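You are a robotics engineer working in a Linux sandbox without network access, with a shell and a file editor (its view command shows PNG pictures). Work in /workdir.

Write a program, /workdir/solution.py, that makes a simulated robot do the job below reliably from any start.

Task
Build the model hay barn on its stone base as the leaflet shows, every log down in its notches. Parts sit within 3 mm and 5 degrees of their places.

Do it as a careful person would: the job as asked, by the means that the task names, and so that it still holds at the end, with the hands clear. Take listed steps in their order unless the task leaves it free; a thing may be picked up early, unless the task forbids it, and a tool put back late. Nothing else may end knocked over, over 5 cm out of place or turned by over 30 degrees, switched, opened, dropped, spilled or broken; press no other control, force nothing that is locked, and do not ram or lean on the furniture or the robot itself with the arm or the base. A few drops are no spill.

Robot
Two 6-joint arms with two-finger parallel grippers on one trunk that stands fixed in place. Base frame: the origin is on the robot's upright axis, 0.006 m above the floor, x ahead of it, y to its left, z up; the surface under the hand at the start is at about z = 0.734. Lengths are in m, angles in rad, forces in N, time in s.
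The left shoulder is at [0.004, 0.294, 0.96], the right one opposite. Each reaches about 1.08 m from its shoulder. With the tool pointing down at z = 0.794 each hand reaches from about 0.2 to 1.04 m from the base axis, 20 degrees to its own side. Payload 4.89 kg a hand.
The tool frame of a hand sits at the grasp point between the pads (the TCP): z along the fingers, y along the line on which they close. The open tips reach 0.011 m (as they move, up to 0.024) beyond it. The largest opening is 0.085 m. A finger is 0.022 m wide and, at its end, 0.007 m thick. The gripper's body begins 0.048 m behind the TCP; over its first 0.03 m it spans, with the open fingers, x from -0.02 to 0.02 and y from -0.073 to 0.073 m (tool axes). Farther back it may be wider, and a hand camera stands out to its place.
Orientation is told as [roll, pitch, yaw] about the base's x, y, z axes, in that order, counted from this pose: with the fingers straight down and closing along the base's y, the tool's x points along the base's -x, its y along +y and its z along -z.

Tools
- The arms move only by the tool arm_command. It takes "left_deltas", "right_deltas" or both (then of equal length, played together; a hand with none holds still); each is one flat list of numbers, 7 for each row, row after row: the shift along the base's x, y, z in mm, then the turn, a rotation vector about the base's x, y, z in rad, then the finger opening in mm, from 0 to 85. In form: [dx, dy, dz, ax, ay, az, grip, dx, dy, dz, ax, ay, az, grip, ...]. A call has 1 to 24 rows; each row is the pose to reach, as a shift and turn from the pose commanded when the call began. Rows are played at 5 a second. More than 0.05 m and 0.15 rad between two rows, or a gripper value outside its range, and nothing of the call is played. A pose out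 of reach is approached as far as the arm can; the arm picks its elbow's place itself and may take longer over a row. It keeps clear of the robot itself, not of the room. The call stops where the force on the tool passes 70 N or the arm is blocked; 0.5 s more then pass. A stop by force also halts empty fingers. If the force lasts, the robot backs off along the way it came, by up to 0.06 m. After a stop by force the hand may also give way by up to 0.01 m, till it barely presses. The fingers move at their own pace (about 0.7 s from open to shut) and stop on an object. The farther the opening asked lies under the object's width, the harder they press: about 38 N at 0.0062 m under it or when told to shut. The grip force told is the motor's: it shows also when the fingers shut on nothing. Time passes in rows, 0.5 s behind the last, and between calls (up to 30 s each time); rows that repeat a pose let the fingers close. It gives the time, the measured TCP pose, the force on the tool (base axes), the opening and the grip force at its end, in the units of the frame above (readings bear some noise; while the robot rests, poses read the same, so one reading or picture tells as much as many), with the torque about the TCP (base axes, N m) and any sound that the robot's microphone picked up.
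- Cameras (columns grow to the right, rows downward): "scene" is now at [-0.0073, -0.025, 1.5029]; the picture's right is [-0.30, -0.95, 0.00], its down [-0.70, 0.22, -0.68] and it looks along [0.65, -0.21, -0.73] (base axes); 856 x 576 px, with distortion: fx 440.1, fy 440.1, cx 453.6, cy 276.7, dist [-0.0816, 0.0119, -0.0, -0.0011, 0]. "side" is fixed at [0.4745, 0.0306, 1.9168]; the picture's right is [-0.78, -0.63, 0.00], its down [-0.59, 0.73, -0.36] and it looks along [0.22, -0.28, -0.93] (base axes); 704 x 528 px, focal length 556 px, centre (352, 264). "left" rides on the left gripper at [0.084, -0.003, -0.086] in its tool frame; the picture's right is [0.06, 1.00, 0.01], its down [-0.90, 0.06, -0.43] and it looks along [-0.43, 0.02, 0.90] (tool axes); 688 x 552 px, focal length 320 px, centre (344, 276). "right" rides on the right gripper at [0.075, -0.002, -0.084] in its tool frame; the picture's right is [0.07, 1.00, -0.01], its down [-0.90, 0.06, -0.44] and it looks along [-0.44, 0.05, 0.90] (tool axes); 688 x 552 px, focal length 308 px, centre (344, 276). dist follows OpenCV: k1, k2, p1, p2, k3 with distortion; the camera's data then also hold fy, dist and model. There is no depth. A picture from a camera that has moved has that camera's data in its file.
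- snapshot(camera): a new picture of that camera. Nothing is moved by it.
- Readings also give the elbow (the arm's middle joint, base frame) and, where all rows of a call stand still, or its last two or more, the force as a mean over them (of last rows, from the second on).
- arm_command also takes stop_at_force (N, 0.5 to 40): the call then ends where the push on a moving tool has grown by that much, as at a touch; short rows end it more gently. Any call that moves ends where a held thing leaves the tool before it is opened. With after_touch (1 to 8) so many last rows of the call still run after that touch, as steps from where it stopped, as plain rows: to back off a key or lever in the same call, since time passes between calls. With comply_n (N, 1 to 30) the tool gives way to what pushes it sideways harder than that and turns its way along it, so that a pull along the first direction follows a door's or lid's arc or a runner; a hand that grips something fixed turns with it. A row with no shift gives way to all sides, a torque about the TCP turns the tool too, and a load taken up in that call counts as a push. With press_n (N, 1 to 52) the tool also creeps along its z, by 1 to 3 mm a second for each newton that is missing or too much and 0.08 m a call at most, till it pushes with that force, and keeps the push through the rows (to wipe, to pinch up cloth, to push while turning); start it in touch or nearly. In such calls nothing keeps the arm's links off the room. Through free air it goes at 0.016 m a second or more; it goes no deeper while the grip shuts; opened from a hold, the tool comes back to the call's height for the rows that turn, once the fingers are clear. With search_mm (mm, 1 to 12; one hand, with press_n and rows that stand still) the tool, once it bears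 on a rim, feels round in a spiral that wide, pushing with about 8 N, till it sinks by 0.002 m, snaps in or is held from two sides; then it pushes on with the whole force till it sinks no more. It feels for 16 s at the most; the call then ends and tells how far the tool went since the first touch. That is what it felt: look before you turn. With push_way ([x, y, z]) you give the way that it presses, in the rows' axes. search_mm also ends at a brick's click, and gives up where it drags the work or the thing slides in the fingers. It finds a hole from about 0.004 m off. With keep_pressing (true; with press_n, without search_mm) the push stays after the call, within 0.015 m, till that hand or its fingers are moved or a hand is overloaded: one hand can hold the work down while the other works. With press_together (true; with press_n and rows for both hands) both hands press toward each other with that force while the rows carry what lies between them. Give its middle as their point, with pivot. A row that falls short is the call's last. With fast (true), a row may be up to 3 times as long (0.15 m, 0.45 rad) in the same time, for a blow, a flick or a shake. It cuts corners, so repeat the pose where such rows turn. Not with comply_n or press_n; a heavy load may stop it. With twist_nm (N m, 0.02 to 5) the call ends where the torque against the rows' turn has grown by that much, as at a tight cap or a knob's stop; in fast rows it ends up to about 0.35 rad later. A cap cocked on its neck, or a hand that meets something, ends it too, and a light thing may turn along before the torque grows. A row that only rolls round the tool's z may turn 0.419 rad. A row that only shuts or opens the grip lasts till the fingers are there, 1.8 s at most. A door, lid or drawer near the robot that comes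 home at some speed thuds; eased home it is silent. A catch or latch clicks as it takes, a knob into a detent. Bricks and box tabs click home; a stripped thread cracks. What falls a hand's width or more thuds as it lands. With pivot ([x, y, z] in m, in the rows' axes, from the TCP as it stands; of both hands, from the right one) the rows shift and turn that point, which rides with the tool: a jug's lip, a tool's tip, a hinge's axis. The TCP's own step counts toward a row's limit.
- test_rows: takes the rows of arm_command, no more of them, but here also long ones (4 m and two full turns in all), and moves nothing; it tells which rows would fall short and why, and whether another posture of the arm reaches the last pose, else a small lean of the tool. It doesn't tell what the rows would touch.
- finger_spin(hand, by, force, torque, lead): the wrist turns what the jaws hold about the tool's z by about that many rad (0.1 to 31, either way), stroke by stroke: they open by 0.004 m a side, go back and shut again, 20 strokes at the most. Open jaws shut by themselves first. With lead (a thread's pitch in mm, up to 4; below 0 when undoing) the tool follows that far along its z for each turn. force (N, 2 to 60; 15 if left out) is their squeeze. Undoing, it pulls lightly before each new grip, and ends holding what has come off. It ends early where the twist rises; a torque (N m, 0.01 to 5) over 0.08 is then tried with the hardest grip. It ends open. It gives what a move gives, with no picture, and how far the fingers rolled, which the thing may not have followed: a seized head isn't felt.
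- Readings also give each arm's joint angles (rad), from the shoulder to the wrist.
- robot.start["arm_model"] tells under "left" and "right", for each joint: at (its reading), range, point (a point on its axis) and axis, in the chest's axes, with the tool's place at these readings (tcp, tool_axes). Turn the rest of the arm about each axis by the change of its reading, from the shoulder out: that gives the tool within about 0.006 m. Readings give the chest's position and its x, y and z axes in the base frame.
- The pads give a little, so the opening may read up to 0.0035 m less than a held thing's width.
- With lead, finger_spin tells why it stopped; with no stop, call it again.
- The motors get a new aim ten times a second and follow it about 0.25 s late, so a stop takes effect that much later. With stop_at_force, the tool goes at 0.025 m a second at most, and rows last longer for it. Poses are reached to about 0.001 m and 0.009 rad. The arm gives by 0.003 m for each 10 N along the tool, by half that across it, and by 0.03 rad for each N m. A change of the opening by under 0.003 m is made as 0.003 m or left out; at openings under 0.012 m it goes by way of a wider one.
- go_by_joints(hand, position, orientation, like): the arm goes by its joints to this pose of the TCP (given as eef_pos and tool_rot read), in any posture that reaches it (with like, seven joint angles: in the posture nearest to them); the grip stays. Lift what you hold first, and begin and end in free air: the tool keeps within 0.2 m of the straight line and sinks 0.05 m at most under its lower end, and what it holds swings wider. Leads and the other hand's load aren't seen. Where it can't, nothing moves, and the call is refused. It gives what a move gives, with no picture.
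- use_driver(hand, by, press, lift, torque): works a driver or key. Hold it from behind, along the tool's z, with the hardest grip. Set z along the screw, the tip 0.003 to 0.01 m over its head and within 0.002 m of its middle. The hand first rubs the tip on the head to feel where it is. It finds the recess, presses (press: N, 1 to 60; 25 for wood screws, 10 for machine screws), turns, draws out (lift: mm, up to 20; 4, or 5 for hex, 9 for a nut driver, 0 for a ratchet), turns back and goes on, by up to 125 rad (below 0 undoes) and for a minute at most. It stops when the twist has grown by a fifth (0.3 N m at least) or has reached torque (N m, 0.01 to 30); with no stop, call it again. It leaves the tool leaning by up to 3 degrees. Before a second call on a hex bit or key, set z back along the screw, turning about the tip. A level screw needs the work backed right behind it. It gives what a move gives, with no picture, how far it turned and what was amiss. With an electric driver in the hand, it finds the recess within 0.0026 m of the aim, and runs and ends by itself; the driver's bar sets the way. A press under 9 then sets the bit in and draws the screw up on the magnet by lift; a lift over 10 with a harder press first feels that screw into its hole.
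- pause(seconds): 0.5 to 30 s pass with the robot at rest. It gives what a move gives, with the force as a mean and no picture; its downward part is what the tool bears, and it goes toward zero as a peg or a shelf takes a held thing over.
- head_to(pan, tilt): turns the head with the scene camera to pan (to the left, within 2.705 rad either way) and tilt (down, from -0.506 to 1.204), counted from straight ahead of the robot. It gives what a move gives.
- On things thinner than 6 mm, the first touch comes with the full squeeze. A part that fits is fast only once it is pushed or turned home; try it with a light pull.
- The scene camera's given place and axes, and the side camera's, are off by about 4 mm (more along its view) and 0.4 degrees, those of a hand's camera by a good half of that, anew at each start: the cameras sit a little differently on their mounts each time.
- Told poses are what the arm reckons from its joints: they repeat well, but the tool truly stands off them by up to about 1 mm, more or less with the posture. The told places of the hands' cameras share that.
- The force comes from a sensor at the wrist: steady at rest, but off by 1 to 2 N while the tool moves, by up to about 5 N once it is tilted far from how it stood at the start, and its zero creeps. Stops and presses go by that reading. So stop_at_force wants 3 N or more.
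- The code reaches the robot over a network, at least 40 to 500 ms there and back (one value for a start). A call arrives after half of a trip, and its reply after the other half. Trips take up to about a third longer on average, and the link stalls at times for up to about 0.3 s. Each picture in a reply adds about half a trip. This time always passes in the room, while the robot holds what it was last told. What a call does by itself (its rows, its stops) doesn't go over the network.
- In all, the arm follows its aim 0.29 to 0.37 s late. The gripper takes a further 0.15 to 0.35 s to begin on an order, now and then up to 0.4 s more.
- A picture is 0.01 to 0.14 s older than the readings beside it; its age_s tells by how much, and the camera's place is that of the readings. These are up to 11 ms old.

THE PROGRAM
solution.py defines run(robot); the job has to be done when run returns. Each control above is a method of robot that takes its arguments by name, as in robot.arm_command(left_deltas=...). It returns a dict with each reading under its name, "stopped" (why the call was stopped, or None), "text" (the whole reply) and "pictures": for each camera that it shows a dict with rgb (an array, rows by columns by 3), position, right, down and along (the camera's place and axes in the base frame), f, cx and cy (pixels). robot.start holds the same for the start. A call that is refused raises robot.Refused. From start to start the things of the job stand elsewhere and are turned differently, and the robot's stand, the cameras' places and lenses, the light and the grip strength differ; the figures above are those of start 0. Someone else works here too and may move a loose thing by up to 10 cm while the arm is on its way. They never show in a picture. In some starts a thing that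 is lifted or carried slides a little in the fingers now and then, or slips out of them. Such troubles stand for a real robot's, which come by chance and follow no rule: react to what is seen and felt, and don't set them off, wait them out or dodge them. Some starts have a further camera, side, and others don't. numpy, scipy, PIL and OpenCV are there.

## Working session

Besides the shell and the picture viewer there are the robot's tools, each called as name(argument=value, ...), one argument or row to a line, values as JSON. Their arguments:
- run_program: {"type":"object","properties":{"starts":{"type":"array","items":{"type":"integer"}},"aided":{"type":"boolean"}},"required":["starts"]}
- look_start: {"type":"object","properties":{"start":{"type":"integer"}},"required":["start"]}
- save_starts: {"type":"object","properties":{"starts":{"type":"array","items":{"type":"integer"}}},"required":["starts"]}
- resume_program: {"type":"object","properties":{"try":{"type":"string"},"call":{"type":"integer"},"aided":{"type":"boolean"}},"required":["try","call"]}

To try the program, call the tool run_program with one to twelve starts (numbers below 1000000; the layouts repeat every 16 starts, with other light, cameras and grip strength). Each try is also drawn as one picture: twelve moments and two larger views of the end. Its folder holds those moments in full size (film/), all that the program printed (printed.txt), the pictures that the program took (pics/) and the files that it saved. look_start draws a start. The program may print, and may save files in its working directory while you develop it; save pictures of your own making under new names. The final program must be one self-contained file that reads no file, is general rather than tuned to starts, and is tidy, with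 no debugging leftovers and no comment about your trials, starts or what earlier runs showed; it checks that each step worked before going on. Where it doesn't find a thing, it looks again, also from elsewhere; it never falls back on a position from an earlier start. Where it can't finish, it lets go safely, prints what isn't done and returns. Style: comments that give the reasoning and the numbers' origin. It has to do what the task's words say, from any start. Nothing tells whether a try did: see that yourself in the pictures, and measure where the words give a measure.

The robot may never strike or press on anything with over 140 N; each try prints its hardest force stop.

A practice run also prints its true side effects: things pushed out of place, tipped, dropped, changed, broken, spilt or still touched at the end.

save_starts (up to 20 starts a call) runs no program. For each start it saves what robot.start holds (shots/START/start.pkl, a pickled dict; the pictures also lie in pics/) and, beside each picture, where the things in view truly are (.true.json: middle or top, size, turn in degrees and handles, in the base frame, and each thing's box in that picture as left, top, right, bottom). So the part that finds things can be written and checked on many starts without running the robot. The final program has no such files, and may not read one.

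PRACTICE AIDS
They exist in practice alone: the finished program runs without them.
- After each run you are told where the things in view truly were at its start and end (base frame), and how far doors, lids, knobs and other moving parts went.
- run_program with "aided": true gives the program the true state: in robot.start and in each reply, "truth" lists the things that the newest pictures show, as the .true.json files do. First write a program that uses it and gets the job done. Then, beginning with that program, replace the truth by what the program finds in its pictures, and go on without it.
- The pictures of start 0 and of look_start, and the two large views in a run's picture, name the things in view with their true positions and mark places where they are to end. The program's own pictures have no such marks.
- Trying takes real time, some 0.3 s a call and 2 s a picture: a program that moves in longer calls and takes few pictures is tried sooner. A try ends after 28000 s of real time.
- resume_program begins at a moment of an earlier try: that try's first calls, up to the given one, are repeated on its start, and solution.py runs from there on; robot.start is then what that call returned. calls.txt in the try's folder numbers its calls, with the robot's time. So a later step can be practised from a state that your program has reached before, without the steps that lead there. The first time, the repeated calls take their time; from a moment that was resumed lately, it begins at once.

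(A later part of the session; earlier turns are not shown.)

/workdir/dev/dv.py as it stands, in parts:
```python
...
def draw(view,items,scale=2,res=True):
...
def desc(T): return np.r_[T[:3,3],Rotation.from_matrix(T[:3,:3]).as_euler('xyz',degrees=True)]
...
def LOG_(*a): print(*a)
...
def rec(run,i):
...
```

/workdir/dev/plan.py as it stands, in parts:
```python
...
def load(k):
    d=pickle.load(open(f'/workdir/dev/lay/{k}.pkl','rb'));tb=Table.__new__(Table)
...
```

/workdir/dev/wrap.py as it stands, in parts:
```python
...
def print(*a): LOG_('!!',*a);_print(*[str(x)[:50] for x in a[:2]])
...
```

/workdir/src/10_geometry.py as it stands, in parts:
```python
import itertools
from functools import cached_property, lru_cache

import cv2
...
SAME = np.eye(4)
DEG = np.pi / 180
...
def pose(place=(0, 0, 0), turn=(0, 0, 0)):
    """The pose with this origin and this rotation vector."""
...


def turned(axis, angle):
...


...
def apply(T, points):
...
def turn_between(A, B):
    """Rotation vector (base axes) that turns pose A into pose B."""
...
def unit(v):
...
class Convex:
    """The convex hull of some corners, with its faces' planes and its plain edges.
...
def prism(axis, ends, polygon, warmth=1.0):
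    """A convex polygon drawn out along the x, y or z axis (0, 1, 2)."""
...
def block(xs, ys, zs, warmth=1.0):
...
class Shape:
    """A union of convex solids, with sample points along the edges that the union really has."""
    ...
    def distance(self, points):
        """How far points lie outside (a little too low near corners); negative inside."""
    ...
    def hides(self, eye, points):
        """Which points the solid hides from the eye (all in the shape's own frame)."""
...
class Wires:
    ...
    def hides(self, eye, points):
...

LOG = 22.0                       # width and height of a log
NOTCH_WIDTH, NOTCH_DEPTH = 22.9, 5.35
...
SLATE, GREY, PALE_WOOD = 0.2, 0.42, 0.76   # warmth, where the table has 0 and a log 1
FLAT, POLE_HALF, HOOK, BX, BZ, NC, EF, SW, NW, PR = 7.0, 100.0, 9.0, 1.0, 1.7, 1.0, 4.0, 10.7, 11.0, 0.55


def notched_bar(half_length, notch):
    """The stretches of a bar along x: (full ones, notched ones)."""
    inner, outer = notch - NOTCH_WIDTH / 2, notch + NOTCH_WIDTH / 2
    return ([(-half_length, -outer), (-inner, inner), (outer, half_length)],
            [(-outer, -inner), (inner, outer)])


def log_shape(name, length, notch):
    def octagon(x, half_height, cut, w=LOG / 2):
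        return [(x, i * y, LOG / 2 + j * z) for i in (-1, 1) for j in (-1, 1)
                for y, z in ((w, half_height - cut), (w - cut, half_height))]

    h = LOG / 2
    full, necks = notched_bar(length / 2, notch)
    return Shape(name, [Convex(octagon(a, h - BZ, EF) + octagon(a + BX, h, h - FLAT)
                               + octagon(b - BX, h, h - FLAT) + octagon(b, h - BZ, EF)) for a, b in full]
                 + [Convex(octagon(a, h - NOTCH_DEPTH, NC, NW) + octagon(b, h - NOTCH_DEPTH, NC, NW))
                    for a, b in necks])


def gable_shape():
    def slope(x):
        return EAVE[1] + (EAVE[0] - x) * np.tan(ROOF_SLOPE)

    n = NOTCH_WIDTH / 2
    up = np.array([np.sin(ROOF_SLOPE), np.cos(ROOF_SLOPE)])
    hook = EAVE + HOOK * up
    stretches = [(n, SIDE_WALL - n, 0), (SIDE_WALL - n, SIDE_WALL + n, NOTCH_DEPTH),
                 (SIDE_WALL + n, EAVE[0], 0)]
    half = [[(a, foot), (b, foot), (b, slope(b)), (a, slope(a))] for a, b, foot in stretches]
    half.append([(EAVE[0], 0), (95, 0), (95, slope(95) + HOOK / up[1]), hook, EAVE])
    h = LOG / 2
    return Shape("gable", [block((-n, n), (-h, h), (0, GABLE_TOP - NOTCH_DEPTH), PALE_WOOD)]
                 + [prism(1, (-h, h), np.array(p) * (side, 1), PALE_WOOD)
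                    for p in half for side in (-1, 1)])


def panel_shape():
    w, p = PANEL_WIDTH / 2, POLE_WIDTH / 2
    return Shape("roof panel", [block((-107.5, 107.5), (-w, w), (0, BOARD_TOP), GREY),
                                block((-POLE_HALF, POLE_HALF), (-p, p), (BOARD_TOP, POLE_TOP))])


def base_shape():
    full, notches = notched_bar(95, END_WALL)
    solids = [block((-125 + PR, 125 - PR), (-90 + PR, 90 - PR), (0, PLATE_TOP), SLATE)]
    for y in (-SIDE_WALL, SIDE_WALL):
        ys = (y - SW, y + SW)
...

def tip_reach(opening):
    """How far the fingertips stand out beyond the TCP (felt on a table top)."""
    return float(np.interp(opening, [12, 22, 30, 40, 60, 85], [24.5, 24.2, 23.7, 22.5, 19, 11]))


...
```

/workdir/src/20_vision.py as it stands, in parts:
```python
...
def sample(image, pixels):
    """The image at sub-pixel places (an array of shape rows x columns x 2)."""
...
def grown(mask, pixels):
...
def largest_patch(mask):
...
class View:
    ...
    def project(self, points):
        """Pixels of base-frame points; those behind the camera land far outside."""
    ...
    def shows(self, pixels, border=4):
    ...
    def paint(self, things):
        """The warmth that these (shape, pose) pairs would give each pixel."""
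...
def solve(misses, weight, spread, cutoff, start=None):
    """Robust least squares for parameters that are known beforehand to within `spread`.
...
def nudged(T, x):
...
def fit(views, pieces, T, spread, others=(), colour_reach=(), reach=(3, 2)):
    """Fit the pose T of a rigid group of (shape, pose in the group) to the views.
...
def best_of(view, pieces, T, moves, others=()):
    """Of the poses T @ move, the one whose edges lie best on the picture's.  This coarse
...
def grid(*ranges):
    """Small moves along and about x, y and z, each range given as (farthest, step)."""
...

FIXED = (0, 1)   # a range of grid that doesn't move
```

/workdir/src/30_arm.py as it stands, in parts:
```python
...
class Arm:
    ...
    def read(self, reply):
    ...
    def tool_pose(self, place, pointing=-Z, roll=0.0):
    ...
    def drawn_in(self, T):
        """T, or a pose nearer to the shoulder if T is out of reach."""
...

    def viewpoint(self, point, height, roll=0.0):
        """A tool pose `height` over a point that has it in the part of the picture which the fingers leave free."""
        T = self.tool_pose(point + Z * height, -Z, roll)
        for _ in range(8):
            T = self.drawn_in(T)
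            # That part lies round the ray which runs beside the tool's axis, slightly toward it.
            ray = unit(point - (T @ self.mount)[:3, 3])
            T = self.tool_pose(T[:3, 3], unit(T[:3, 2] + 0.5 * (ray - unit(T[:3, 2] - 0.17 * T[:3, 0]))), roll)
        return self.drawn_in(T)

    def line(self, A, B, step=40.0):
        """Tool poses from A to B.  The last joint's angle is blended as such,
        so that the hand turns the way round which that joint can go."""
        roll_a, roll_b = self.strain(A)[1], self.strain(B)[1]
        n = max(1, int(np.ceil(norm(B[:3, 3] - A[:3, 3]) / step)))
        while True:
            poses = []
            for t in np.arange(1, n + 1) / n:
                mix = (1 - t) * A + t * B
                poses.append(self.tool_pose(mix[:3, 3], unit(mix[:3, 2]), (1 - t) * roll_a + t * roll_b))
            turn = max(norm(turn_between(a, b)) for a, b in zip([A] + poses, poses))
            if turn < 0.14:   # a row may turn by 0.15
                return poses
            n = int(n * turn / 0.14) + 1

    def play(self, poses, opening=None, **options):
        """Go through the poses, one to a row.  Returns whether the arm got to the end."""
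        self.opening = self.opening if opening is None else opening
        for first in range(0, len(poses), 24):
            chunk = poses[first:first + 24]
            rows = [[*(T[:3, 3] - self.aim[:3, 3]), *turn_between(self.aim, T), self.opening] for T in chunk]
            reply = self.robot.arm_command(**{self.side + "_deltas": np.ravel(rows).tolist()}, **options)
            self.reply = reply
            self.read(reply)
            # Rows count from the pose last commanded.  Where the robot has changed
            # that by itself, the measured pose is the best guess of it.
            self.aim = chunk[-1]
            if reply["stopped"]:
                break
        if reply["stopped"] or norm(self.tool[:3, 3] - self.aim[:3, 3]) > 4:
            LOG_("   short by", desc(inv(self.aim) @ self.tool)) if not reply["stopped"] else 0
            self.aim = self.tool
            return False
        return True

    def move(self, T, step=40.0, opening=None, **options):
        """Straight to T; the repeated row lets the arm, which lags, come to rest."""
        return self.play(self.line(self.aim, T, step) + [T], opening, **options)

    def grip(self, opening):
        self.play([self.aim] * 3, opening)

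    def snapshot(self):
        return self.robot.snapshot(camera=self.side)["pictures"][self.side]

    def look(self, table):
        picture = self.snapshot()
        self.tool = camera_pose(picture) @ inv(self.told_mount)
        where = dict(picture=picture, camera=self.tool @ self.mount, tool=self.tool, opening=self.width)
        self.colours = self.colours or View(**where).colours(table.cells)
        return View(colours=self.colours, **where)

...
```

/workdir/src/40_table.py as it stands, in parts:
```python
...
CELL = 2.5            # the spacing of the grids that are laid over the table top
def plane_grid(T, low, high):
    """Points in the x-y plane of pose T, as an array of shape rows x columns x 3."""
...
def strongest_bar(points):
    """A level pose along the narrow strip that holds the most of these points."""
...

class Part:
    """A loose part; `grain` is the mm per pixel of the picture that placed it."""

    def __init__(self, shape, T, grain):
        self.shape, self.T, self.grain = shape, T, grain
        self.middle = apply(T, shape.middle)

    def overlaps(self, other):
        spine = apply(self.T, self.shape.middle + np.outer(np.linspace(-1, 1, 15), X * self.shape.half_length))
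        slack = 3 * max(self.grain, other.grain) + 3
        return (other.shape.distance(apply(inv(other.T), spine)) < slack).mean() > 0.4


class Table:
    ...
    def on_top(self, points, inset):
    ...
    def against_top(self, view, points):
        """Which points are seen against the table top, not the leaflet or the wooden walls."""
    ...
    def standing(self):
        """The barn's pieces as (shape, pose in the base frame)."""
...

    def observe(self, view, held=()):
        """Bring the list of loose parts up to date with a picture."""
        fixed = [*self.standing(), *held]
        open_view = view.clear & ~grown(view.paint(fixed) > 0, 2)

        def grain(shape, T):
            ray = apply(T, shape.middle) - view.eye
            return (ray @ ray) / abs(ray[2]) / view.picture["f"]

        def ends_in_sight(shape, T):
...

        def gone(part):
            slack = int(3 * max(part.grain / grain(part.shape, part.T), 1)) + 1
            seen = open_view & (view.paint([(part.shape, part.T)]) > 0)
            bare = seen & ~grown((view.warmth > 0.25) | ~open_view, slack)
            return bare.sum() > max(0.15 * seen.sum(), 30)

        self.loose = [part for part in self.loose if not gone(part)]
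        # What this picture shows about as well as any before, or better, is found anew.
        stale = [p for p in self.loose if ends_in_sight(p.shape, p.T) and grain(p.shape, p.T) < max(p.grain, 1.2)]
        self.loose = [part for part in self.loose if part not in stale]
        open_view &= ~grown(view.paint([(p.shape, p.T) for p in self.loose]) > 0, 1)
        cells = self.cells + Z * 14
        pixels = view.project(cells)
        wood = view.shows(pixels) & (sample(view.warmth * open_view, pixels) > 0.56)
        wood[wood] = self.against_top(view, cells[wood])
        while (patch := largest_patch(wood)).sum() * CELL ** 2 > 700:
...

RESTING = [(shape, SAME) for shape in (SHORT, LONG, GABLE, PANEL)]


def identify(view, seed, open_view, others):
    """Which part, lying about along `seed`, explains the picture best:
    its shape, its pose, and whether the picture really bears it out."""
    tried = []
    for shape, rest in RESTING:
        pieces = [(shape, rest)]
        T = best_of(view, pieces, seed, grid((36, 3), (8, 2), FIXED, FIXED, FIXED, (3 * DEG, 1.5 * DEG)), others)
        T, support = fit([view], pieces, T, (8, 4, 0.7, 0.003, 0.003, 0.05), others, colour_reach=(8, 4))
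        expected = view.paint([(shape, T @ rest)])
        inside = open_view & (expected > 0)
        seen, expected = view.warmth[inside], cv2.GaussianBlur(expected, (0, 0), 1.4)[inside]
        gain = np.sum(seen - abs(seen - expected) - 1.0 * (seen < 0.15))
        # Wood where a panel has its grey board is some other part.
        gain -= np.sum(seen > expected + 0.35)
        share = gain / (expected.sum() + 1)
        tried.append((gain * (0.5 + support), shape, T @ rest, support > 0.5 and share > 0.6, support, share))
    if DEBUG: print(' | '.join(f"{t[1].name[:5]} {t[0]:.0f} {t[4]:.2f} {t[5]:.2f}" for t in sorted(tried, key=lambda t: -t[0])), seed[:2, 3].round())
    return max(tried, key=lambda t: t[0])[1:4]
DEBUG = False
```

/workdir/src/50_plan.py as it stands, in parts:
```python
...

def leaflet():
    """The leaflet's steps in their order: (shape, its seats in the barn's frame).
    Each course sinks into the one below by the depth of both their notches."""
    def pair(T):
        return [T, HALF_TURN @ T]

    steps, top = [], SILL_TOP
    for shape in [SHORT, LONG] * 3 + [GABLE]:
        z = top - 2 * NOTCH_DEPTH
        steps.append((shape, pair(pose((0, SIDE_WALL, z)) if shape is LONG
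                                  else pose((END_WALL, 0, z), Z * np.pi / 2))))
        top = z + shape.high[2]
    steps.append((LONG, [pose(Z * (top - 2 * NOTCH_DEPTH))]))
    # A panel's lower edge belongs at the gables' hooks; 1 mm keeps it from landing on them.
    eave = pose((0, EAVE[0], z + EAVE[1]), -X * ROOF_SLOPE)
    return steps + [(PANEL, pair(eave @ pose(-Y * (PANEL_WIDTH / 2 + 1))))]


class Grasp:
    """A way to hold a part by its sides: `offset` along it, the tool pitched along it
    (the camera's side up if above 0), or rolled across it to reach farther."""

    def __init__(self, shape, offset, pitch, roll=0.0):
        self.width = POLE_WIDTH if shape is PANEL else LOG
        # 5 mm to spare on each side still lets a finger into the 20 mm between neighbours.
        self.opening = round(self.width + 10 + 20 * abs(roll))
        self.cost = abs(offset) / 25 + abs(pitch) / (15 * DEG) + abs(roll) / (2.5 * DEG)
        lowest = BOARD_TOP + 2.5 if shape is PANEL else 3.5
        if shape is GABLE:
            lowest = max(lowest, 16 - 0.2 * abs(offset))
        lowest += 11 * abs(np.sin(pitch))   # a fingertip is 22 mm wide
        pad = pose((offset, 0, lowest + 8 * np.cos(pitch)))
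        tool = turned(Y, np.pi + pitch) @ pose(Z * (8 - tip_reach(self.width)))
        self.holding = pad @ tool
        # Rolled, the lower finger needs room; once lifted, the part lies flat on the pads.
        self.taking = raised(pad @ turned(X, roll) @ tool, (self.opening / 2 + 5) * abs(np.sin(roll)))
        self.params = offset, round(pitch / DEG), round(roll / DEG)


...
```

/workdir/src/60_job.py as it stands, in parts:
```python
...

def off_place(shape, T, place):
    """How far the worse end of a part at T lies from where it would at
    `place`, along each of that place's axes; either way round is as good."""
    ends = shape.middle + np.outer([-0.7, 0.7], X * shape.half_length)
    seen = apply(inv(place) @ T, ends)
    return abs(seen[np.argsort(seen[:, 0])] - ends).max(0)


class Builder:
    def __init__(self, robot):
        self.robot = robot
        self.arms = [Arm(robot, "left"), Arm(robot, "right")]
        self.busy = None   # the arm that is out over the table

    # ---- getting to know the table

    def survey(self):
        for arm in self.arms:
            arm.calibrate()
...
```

View /workdir/v/a.png

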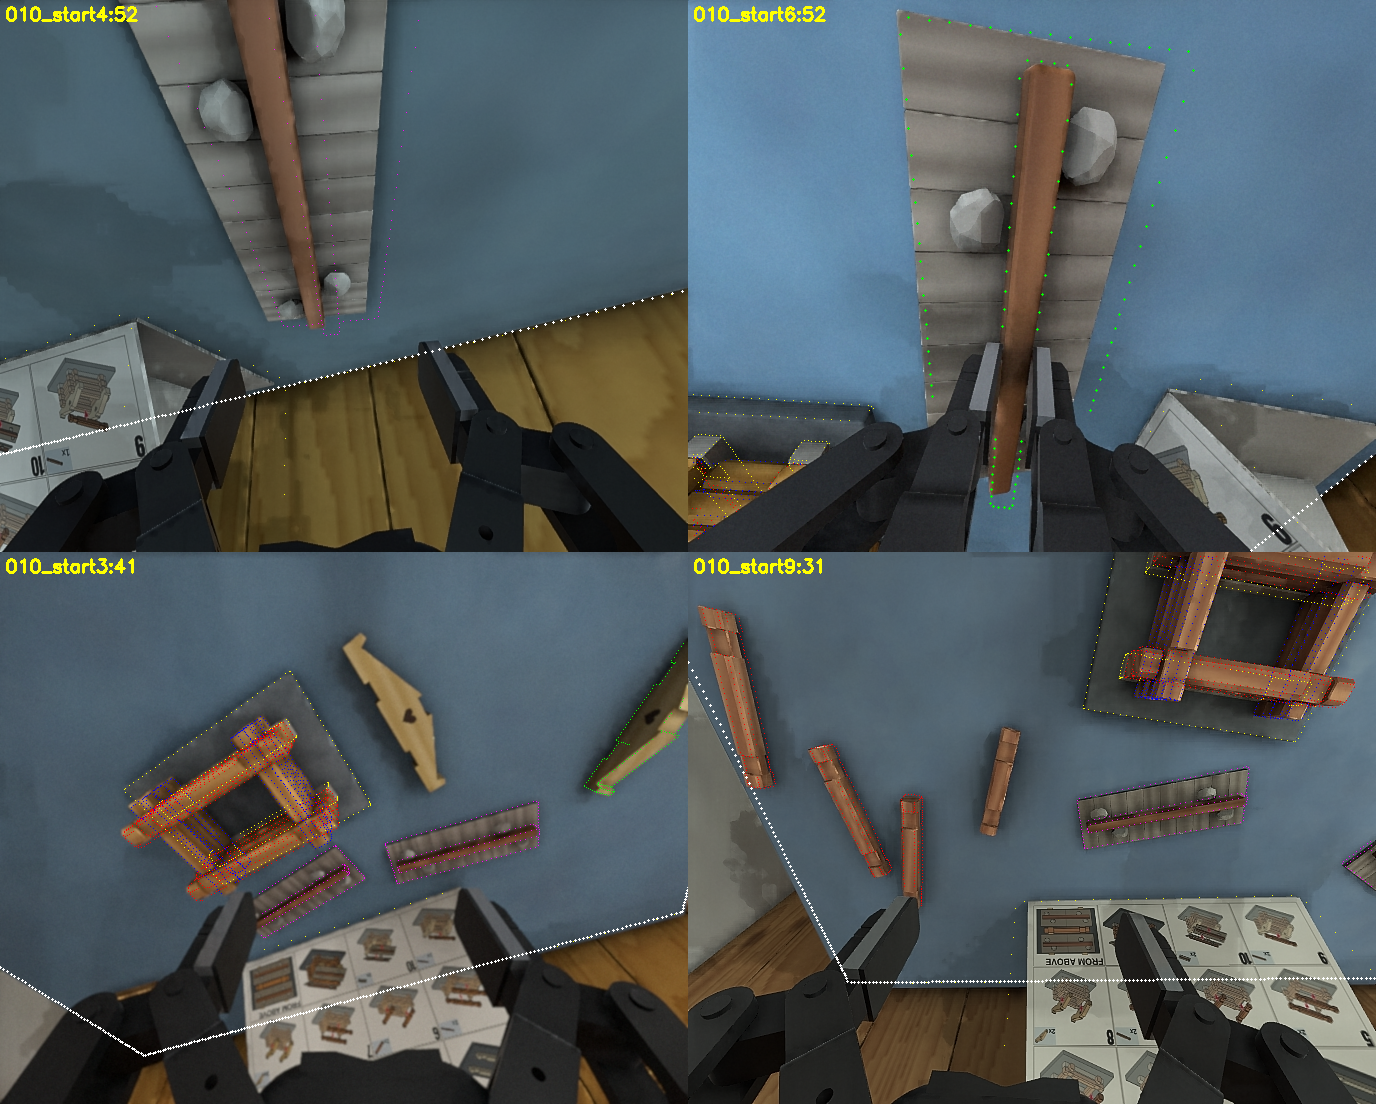

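```bash
cd /workdir && grep -A6 "drop at" runs/010_start15/log.txt | cut -c1-120; python - <<'E'
import json,glob
print([ (f.split('/')[1],f[-10:-5]) for f in glob.glob('/workdir/shots/*/pics/000_[lr]*t.json') if json.load(open(f)).get('dist')][:10])
E
cat > dev/t11.py <<'E'
exec(open('/workdir/dev/dv.py').read())
def surface(views, middle, dbg=None):
    first=views[0]
    n=176
    floor=plane_grid(pose(middle),(-220,-220),(220,220))
    def at(h): return floor+(first.eye-floor)*h/(first.eye[2]-middle[2])
    def fine(a): return cv2.resize(a.astype(np.float32),None,fx=2,fy=2)
    def texture(v):
        l=np.log(v.light+10)
        return np.dstack([l-cv2.GaussianBlur(l,(0,0),4),0.15*v.warmth,v.clear]).astype(np.float32)
    tex=[texture(v) for v in views]
    def seen(i,h): return cv2.remap(tex[i],fine(views[i].project(at(h))),None,cv2.INTER_LINEAR)
    ref=seen(0,0)
    heights=np.arange(0,190,2.)
    cost=[]
    for h in heights:
        c=[cv2.GaussianBlur(np.minimum(abs(seen(i,h)-ref).sum(2),0.1),(0,0),2.2) for i in range(1,len(views))]
        cost.append(np.sum(c,0)-np.max(c,0))
    cost=np.array(cost)
    H=heights[cost.argmin(0)]
    conf=cost.min(0)/cost.mean(0)
    F=fine(floor)
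    P=F+(first.eye-F)*H[...,None]/(first.eye[2]-middle[2])
    ok=(ref[...,1]>0.15*0.32)&(ref[...,2]>.99)
    return P,ok,H,conf,sample(first.picture['rgb'],fine(first.project(floor)))
ims=[]
for run,i in (('010_start3',41),('010_start9',31),('010_start15',int(sys.argv[1]))):
    R=[rec(run,i+k) for k in range(5)];views=[r[0] for r in R];tb=R[0][1]
    t=time.time();P,ok,H,conf,rgb=surface(views,np.r_[views[0].tool[:2,3],tb.height]);print(time.time()-t)
    hm=cv2.applyColorMap((H*2).clip(0,255).astype(np.uint8),cv2.COLORMAP_TURBO)*ok[...,None]
    d=np.min([s.distance(apply(inv(T),P[ok])) for s,T in tb.standing()+[(p.shape,p.T) for p in tb.loose]],0)
    D=np.zeros_like(rgb);D[ok]=np.where(d[:,None]>5,np.where(conf[ok][:,None]<.5,[0,0,255],[0,100,100]),np.where(d[:,None]<-5,[255,0,0],[0,160,0]))
    print(np.percentile(d,[5,25,50,75]))
    ims.append(np.hstack([rgb[...,::-1],hm,D,cv2.applyColorMap((conf*255).clip(0,255).astype(np.uint8),cv2.COLORMAP_TURBO)*ok[...,None]]))
cv2.imwrite('v/a.png',np.vstack(ims))
E
OMP_NUM_THREADS=1 python dev/t11.py $(grep -A1 "drop at" runs/010_start15/log.txt | tail -1 | awk '{print $2}')
```

```text
drop at [ 939.5 -680.6  840.5 -169.9    0.1 -111.3] barn [-477.1 -236.3   91.7 -169.9    0.1  171.2]
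      [view 50 right]
      [view 51 right]
      [view 52 right]
      [view 53 right]
      [view 54 right]
long log right (0, 0, -20) [ 980. -698.] table 17
[]
2.516833782196045
[-3.8  -1.27  1.01  4.35]
2.4521496295928955
[-3.5  -0.94  0.45  3.92]
2.7521729469299316
[301.93 424.27 463.35 498.84]/workdir/dev/t11.py:21: RuntimeWarning: invalid value encountered in divide
  conf=cost.min(0)/cost.mean(0)
/workdir/dev/t11.py:34: RuntimeWarning: invalid value encountered in cast
  ims.append(np.hstack([rgb[...,::-1],hm,D,cv2.applyColorMap((conf*255).clip(0,255).astype(np.uint8),cv2.COLORMAP_TURBO)*ok[...,None]]))
```

View /workdir/v/a.png

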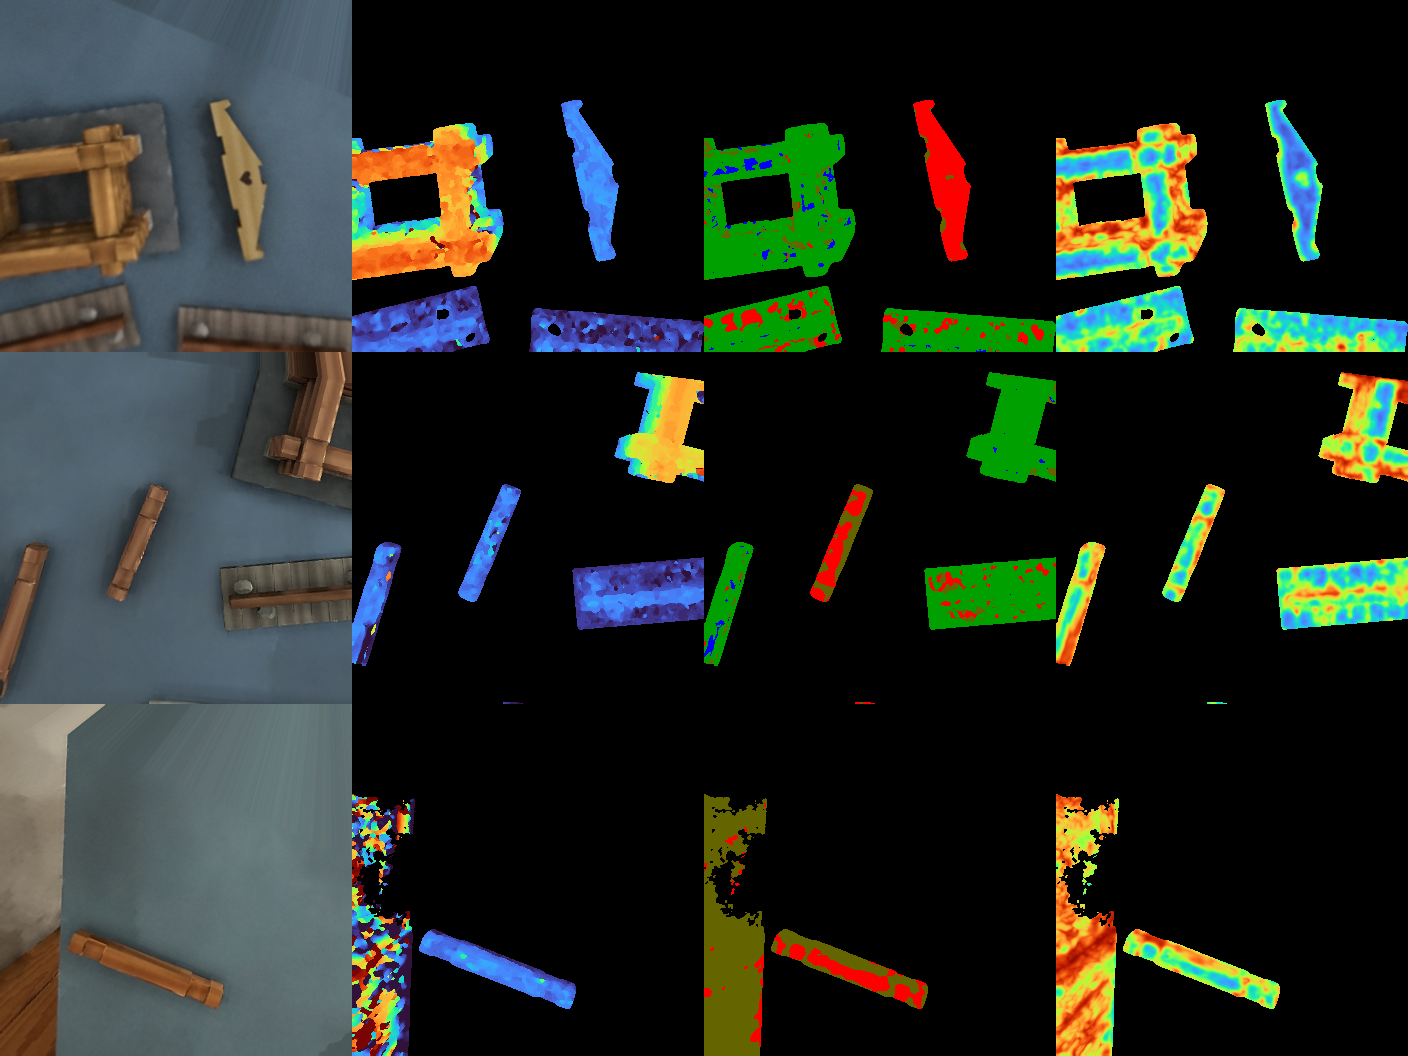

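```bash
cd /workdir && cp -r src src_v1 && python - <<'E'
def sub(f,a,b,n=1):
    s=open(f).read(); assert a in s,(f,a); open(f,'w').write(s.replace(a,b,n))
def between(f,a,b,new):
    s=open(f).read(); i=s.index(a); j=s.index(b,i) if b else len(s); open(f,'w').write(s[:i]+new+s[j:])
G='src/10_geometry.py'
sub(G,'''FLAT, POLE_HALF, HOOK, BX, BZ, NC, EF, SW, NW, PR = 7.0, 100.0, 9.0, 1.0, 1.7, 1.0, 4.0, 10.7, 11.0, 0.55
''','')
between(G,'LOG = 22.0 ','def notched_bar','''LOG, CHAMFER = 22.0, 4.0          # a log's width and height, and what is cut off its long edges
NOTCH_WIDTH, NOTCH_DEPTH = 22.9, 5.35
BEVEL_WIDTH, BEVEL_DEPTH = 1.0, 1.7   # at the rim of a log's or a sill's notch
END_WALL, SIDE_WALL = 66.0, 44.0  # the walls' middle lines, from the barn's middle
PLATE_TOP, SILL_TOP = 15.0, 32.2
GABLE_TOP, HOOK_HEIGHT = 44.2, 9.0
ROOF_SLOPE = 22 * DEG
EAVE = np.array([85.0, 14.3])     # on a gable: the corner between its slope and its hook
BOARD_TOP, POLE_TOP, POLE_WIDTH, PANEL_WIDTH = 6.0, 20.0, 12.0, 76.0
SLATE, GREY, PALE_WOOD = 0.2, 0.42, 0.76   # warmth, where the table has 0 and a log 1


''')
between(G,'def log_shape','def tip_reach','''def log_shape(name, length, notch):
    def octagon(x, sunk, cut):
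        w, h = LOG / 2, LOG / 2 - sunk
        return [(x, i * y, LOG / 2 + j * z) for i in (-1, 1) for j in (-1, 1)
                for y, z in ((w, h - cut), (w - cut, h))]

    full, necks = notched_bar(length / 2, notch)
    bodies = [Convex(octagon(a, BEVEL_DEPTH, CHAMFER) + octagon(a + BEVEL_WIDTH, 0, CHAMFER)
                     + octagon(b - BEVEL_WIDTH, 0, CHAMFER) + octagon(b, BEVEL_DEPTH, CHAMFER))
              for a, b in full]
    return Shape(name, bodies + [Convex(octagon(a, NOTCH_DEPTH, 1) + octagon(b, NOTCH_DEPTH, 1))
                                 for a, b in necks])


def gable_height(x):
    return min(EAVE[1] + (EAVE[0] - abs(x)) * np.tan(ROOF_SLOPE), GABLE_TOP)


def gable_shape():
    n, h = NOTCH_WIDTH / 2, LOG / 2
    up = np.array([np.sin(ROOF_SLOPE), np.cos(ROOF_SLOPE)])
    stretches = [(n, SIDE_WALL - n, 0), (SIDE_WALL - n, SIDE_WALL + n, NOTCH_DEPTH),
                 (SIDE_WALL + n, EAVE[0], 0)]
    half = [[(a, foot), (b, foot), (b, gable_height(b)), (a, gable_height(a))] for a, b, foot in stretches]
    half.append([(EAVE[0], 0), (95, 0), (95, gable_height(95) + HOOK_HEIGHT / up[1]),
                 EAVE + HOOK_HEIGHT * up, EAVE])
    return Shape("gable", [block((-n, n), (-h, h), (0, GABLE_TOP - NOTCH_DEPTH), PALE_WOOD)]
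                 + [prism(1, (-h, h), np.array(p) * (side, 1), PALE_WOOD)
                    for p in half for side in (-1, 1)])


def panel_shape():
    w, p = PANEL_WIDTH / 2, POLE_WIDTH / 2
    return Shape("roof panel", [block((-107.5, 107.5), (-w, w), (0, BOARD_TOP), GREY),
                                block((-100, 100), (-p, p), (BOARD_TOP, POLE_TOP))])


def base_shape():
    full, notches = notched_bar(95, END_WALL)
    solids = [block((-124.45, 124.45), (-89.45, 89.45), (0, PLATE_TOP), SLATE)]
    for y in (-SIDE_WALL, SIDE_WALL):
        ys, rim = (y - 10.7, y + 10.7), SILL_TOP - BEVEL_DEPTH
        solids += [prism(1, ys, [(a, PLATE_TOP), (a, rim), (a + BEVEL_WIDTH, SILL_TOP),
                                 (b - BEVEL_WIDTH, SILL_TOP), (b, rim), (b, PLATE_TOP)], GREY)
                   for a, b in full]
        solids += [block(xs, ys, (PLATE_TOP, SILL_TOP - NOTCH_DEPTH), GREY) for xs in notches]
    return Shape("stone base", solids)


SHORT = log_shape("short log", 140, SIDE_WALL)
LONG = log_shape("long log", 190, END_WALL)
GABLE, PANEL, BASE = gable_shape(), panel_shape(), base_shape()
LOGS = SHORT, LONG
HALF_TURN = turned(Z, np.pi)


def rolled(shape, angle):
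    """A turn of a part about its own long axis."""
    return pose(shape.middle) @ turned(X, angle) @ pose(-shape.middle)


def alike(shape, T=SAME):
    """The poses in which a part looks as it does at T.  A log is notched above and below."""
    poses = [T, T @ HALF_TURN]
    return poses + [P @ rolled(shape, np.pi) for P in poses if shape in LOGS]


def leaflet():
    """The leaflet's steps in their order: (shape, its seats in the barn's frame).
    Each course sinks into the one below by the depth of both their notches."""
    def pair(T):
        return [T, HALF_TURN @ T]

    steps, top = [], SILL_TOP
    for shape in [SHORT, LONG] * 3 + [GABLE]:
        z = top - 2 * NOTCH_DEPTH
        steps.append((shape, pair(pose((0, SIDE_WALL, z)) if shape is LONG
                                  else pose((END_WALL, 0, z), Z * np.pi / 2))))
        top = z + shape.high[2]
    steps.append((LONG, [pose(Z * (top - 2 * NOTCH_DEPTH))]))
    # A panel belongs against the gables' hooks.  It has 3.8 mm of room
    # between them and the ridge log, and is laid so as to land on neither.
    eave = pose((0, EAVE[0], z + EAVE[1]), -X * ROOF_SLOPE)
    return steps + [(PANEL, pair(eave @ pose(-Y * (PANEL_WIDTH / 2 + 1.3))))]


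STEPS = leaflet()
KIT = Counter(shape for shape, seats in STEPS for _ in seats)


''')
sub(G,'import itertools\n','import itertools\nfrom collections import Counter\n')

V='src/20_vision.py'
sub(V,'''FIXED = (0, 1)   # a range of grid that doesn't move
''','''FIXED = (0, 1)   # a range of grid that doesn't move


def wood_surface(views, floor):
    """Depth from pictures taken side by side.  Along each ray from the first camera to a
    grid on the table, the wood lies at the height where all pictures show the same grain.
    Returns these points on a grid twice as fine, and which of them are in sight and wooden."""
    def finer(array):
        return cv2.resize(array.astype(np.float32), None, fx=2, fy=2)

    def grain(view):
        # Without the broad changes of light, since the arm's shadow moves between the pictures.
        light = np.log(view.light + 10)
        return np.dstack([light - cv2.GaussianBlur(light, (0, 0), 4), 0.15 * view.warmth, view.clear])

    first = views[0]
    rise = (first.eye - floor) / (first.eye - floor)[..., 2:]
    pixels = finer(first.project(floor))
    reference, grains = sample(grain(first), pixels), [grain(view) for view in views[1:]]
    heights, costs = np.arange(0, 200, 2.0), []
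    for height in heights:
        misfits = [abs(sample(image, finer(view.project(floor + height * rise))) - reference).sum(2)
                   for view, image in zip(views[1:], grains)]
        misfits = [cv2.GaussianBlur(np.minimum(misfit, 0.1), (0, 0), 2.2) for misfit in misfits]
        # The worst picture is left out: in it the place may be hidden.
        costs.append(np.sum(misfits, 0) - np.max(misfits, 0))
    wooden = sample(first.warmth, pixels) > (SLATE + GREY) / 2
    points = finer(floor) + finer(rise) * (wooden * heights[np.argmin(costs, 0)])[..., None]
    return points, first.shows(pixels), wooden
''')

A='src/30_arm.py'
between(A,'            # Rows count from the pose last','    def grip(','''            self.aim = chunk[-1]
            if reply["stopped"]:
                self.aim = min(chunk, key=lambda T: norm(T - self.tool))
                self.settle()
                return False
        return True

    def settle(self):
        """Rows count from the pose last commanded, which the robot changes by itself at a stop
        or in a press.  With no load on the arm, that pose lies this near to the measured one."""
        shift = (self.aim - self.tool)[:3, 3].clip(-0.6, 0.6)
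        self.aim = pose(turn=turn_between(self.tool, self.aim).clip(-0.005, 0.005)) @ self.tool
        self.aim[:3, 3] = self.tool[:3, 3] + shift

    def follow(self, poses, opening=None, **options):
        """Like play, for a move that ends in free air; the repeated row lets the arm, which lags, come to rest."""
        arrived = self.play([*poses, poses[-1]], opening, **options)
        LOG_("      gap", desc(inv(self.aim) @ self.tool)) if arrived else 0
        self.settle()
        return arrived and norm(self.tool - poses[-1]) < 12

    def move(self, T, step=40.0, opening=None, **options):
        return self.follow(self.line(self.aim, T, step), opening, **options)

''')
between(A,'    def viewpoint(','    def line(','''    def viewpoint(self, point, height, back):
        """A tool pose `height` over a point and `back` toward the shoulder, which has
        the point in the part of the picture that the fingers leave free."""
        T = self.tool_pose(point + Z * height + back * unit((self.shoulder - point) * (1, 1, 0)))
        for _ in range(8):
            T = self.drawn_in(T)
            # That part lies round a ray that leans from the tool's z a little toward the fingers.
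            ray = unit(point - (T @ self.mount)[:3, 3])
            T = self.tool_pose(T[:3, 3], unit(T[:3, 2] + 0.5 * (ray - unit(T[:3, 2] - 0.27 * T[:3, 0]))))
        return self.drawn_in(T)

''')

T='src/40_table.py'
between(T,'class Part:','    def overlaps','''def off_place(shape, T, place):
    """How far a part at T lies from where it would at `place`: the worst of its
    corners, along each of the place's axes, and whichever way round fits best."""
    corners = shape.middle + 0.7 * (shape.corners - shape.middle)   # drawn in to about the notches
    return min((abs(apply(inv(place) @ P, corners) - corners).max(0) for P in alike(shape, T)), key=norm)


class Part:
    """A loose part; `grain` is the mm per pixel of the picture that placed it."""

    def __init__(self, shape, T, grain=0.0):
        self.shape, self.T, self.grain = shape, max(alike(shape, T), key=lambda P: P[2, 2]), grain

    @property
    def middle(self):
        return apply(self.T, self.shape.middle)

''')
between(T,'    def observe(','        def grain(','''    def lying(self, but=None):
        return [(part.shape, part.T) for part in self.loose if part is not but]

    def next_step(self):
        """The shape that the leaflet asks for next and its free seats, or None when the barn is built."""
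        for shape, seats in STEPS:
            free = [seat for seat in seats if not any(seat is taken for _, taken in self.built)]
            if free:
                return shape, free
        return None

    def missing(self):
        return KIT - Counter(shape for shape, _ in self.built + self.lying())

    def is_askew(self, part):
        """Whether a part doesn't simply stand on the table the right way up."""
        return part.T[2, 2] < np.cos(6 * DEG) or part.T[2, 3] > self.height + 4

    def observe(self, view):
        """Bring the list of loose parts up to date with a picture.  Returns
        the places where it shows wood that is no part standing on the table."""
        fixed = self.standing()
        open_view = view.clear & ~grown(view.paint(fixed) > 0, 2)

''')
between(T,'        # What this picture shows about as well','RESTING = ','''        # What this picture shows better than any before is found anew.
        coarse = [p for p in self.loose if ends_in_sight(p.shape, p.T) and grain(p.shape, p.T) < p.grain]
        self.loose = [part for part in self.loose if part not in coarse]
        open_view &= ~grown(view.paint(self.lying()) > 0, 1)
        cells = self.cells + Z * 14   # about the height at which a log is widest
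        pixels = view.project(cells)
        wood = view.shows(pixels) & (sample(view.warmth * open_view, pixels) > 0.56)
        wood[wood] = self.against_top(view, cells[wood])
        puzzling = []
        while (patch := largest_patch(wood)).sum() * CELL ** 2 > 700:
            seed, half_length = strongest_bar(cells[patch])
            wood &= (abs(apply(inv(seed), cells))[..., :2] > (half_length + 3, LOG / 2)).any(2)
            if half_length < SHORT.half_length / 2:
                continue
            seed[2, 3] = self.height
            shape, T, sure = identify(view, seed, open_view, fixed + self.lying())
            if sure and self.on_top(T[:3, 3], 10):
                open_view &= view.paint([(shape, T)]) == 0
                wood &= sample(1.0 * grown(~open_view, 2), pixels) < 0.5
                part = Part(shape, T, grain(shape, T))
                if ends_in_sight(shape, T) and not any(part.overlaps(p) for p in self.loose):
                    self.loose.append(part)
                    continue
            puzzling.append(seed[:3, 3])
        self.loose += [old for old in coarse if not any(old.overlaps(p) for p in self.loose)]
        return [place for place in puzzling if clearance(place[None], fixed + self.lying())[0] > LOG]

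    def sort_out(self, views, place):
        """Like observe, but for parts that lie anyhow round `place`, from pictures taken side by side."""
        floor = plane_grid(pose((*place[:2], self.height)), (-230, -230), (230, 230))
        points, in_sight, wooden = wood_surface(views, floor)
        eye = views[0].eye

        def gone(shape, T):
            # Seen through: the rays that should end on it go on by more than the depth's noise.
            def hits(ends):
                return shape.hides(apply(inv(T), eye), apply(inv(T), ends[::3, ::3][in_sight[::3, ::3]])).sum()

            rays = unit(points - eye)
            return hits(points - 9 * rays * wooden[..., None]) > 0.3 * hits(points + 300 * rays) + 10

        self.loose = [part for part in self.loose if not gone(part.shape, part.T)]
        fallen = [i for i, piece in enumerate(self.standing()) if i and gone(*piece)]
        if fallen:
            self.loose += [Part(*piece) for i, piece in enumerate(self.standing())
                           if i > fallen[0] and i not in fallen]
            del self.built[fallen[0]:]
        stray = in_sight & wooden & self.against_top(views[0], points)
        while True:
            known = self.standing() + self.lying()
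            stray[stray] = clearance(points[stray], known) > 7
            patch = largest_patch(stray & grown(~grown(~stray, 2), 4))
            if patch.sum() * (CELL / 2) ** 2 < 900:
                break
            score, shape, T = max((lay_into(views, shape, points[patch], known) for shape in KIT),
                                  key=lambda found: found[0] + 0.1 * (found[1] in self.missing()))
            LOG_("  stray", patch.sum(), shape.name, desc(T), round(score, 2))
            if score > 0.45:
                self.loose.append(Part(shape, T))
            else:
                stray &= ~patch
        # What was hit may have been nudged.
        for part in self.loose:
            T, support = fit(views[1:], [(part.shape, SAME)], part.T, (3, 3, 1, 0.02, 0.01, 0.03),
                             self.standing() + self.lying(part), colour_reach=(6,))
            if support > 0.6:
                part.T = T


def clearance(points, things):
    """How far each point lies from the nearest of these (shape, pose) pairs."""
    return np.min([shape.distance(apply(inv(T), points)) for shape, T in things], axis=0)


''')
between(T,'RESTING = ',None,'''def identify(view, seed, open_view, others):
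    """Which part, standing about along `seed`, explains the picture best:
    its shape, its pose, and whether the picture really bears it out."""
    tried = []
    for shape in KIT:
        pieces = [(shape, SAME)]
        T = best_of(view, pieces, seed, grid((36, 3), (8, 2), FIXED, FIXED, FIXED, (3 * DEG, 1.5 * DEG)), others)
        T, support = fit([view], pieces, T, (8, 4, 0.7, 0.003, 0.003, 0.05), others, colour_reach=(8, 4))
        expected = view.paint([(shape, T)])
        inside = open_view & (expected > 0)
        seen, expected = view.warmth[inside], cv2.GaussianBlur(expected, (0, 0), 1.4)[inside]
        gain = np.sum(seen - abs(seen - expected) - 1.0 * (seen < 0.15))
        # Wood where a panel has its grey board is some other part.
        gain -= np.sum(seen > expected + 0.35)
        sure = support > 0.5 and gain > 0.6 * expected.sum()
        tried.append((gain * (0.5 + support), shape, T, sure))
    return max(tried, key=lambda found: found[0])[1:]


def lay_into(views, shape, points, others):
    """Lay a part, any way up, into points on its surface.  Returns a score
    from 0 to 1 for how well it fits them and the pictures, its shape and its pose."""
    points = points[::len(points) // 300 + 1]
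    bar = strongest_bar(points)[0]
    own = abs(apply(inv(bar), points)[:, 1]) < LOG
    girth = norm((shape.high - shape.middle)[1:]) + 4
    for _ in range(5):
        middle = points[own].mean(0)
        axis = np.linalg.svd(points[own] - middle, full_matrices=False)[2][0]
        off_axis = norm(np.cross(points - middle, axis), axis=1)
        own = off_axis <= max(girth, np.percentile(off_axis, 30))
    ends = np.percentile((points[own] - middle) @ axis, (1, 99))
    across = unit(np.cross(views[0].eye - middle, axis))
    frame = pose(middle + axis * ends.mean())
    frame[:3, :3] = np.column_stack([axis, across, np.cross(axis, across)])
    pieces, tried = [(shape, pose(-shape.middle))], []
    unseen = 6 + 2 * round(abs(shape.half_length - np.ptp(ends) / 2) / 2)

    def gaps(T):
        return shape.distance(apply(inv(T), points) + shape.middle)

    for roll in range(0, 180 if shape in LOGS else 360, 30):
        # The points lie on the side that faces the camera, so the part's middle is behind them.
        T = frame @ pose(-Z * 9, X * roll * DEG)
        for cutoff in (12, 6):
            T = nudged(T, solve(lambda x: gaps(nudged(T, x)), 0.05 * own, (4, 8, 8, 0.1, 0.1, 0.1), cutoff))
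        T = best_of(views[0], pieces, T, grid((unseen, 2), (4, 2), (4, 2)), others)
        T, support = fit(views[1:], pieces, T, (4, 4, 4, 0.2, 0.05, 0.05), others, (6,), (4, 3, 2))
        tried.append((support * min(np.mean(abs(gaps(T)) < 5) + 0.25, 1), shape, T @ pieces[0][1]))
    return max(tried, key=lambda found: found[0])
''')
E
cat > dev/t12.py <<'E'
exec(open('/workdir/dev/dv.py').read())
ims=[]
for a in sys.argv[1:]:
    run,i=a.split(':');i=int(i)
    R=[rec(run,i+k) for k in range(5)];views=[r[0] for r in R];tb=R[0][1]
    v=views[0];ray=v.tool[:3,2]-.27*v.tool[:3,0];place=v.eye+ray*(tb.height-v.eye[2])/ray[2]
    t=time.time();n=len(tb.loose),len(tb.built);tb.sort_out(views,place);print(a,round(time.time()-t,1),n,len(tb.loose),len(tb.built),[(s.name,k) for s,k in tb.missing().items()])
    im=draw(v,tb.lying()+tb.standing(),2);c=(2*v.project(tb.loose[-1].middle)).astype(int).clip(250,np.array(im.shape[1::-1])-250)
    im=im[c[1]-250:c[1]+250,c[0]-250:c[0]+250].copy();cv2.putText(im,a,(5,20),0,.6,(0,255,255),2);ims.append(im)
ims+=[0*ims[0]]*(-len(ims)%3)
cv2.imwrite('v/a.png',np.vstack([np.hstack(ims[i:i+3]) for i in range(0,len(ims),3)]))
E
python - <<'E'
s=open('/workdir/src/50_plan.py').read()
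i=s.index('def leaflet');j=s.index('class Grasp')
open('/workdir/src/50_plan.py','w').write(s[:i]+s[j:])
E
OMP_NUM_THREADS=1 python dev/t12.py 010_start3:41 010_start9:31 010_start15:50
```

```text
  stray 4488 gable [685.    89.24 743.47 -83.4    1.03  12.55] 0.76
010_start3:41 7.8 (4, 13) 5 13 []
  stray 2567 short log [ 771.31 -469.42  738.07   -0.41   -0.94  -22.18] 0.92
  stray 1700 short log [ 984.72 -306.71  761.11 -152.64   -5.42  -99.04] 0.65
010_start9:31 11.3 (7, 10) 9 10 []
  stray 4085 long log [ 987.21 -700.39  753.18  -52.5    -0.22   68.79] 0.89
010_start15:50 6.6 (4, 12) 5 12 [('long log', 1)]
```

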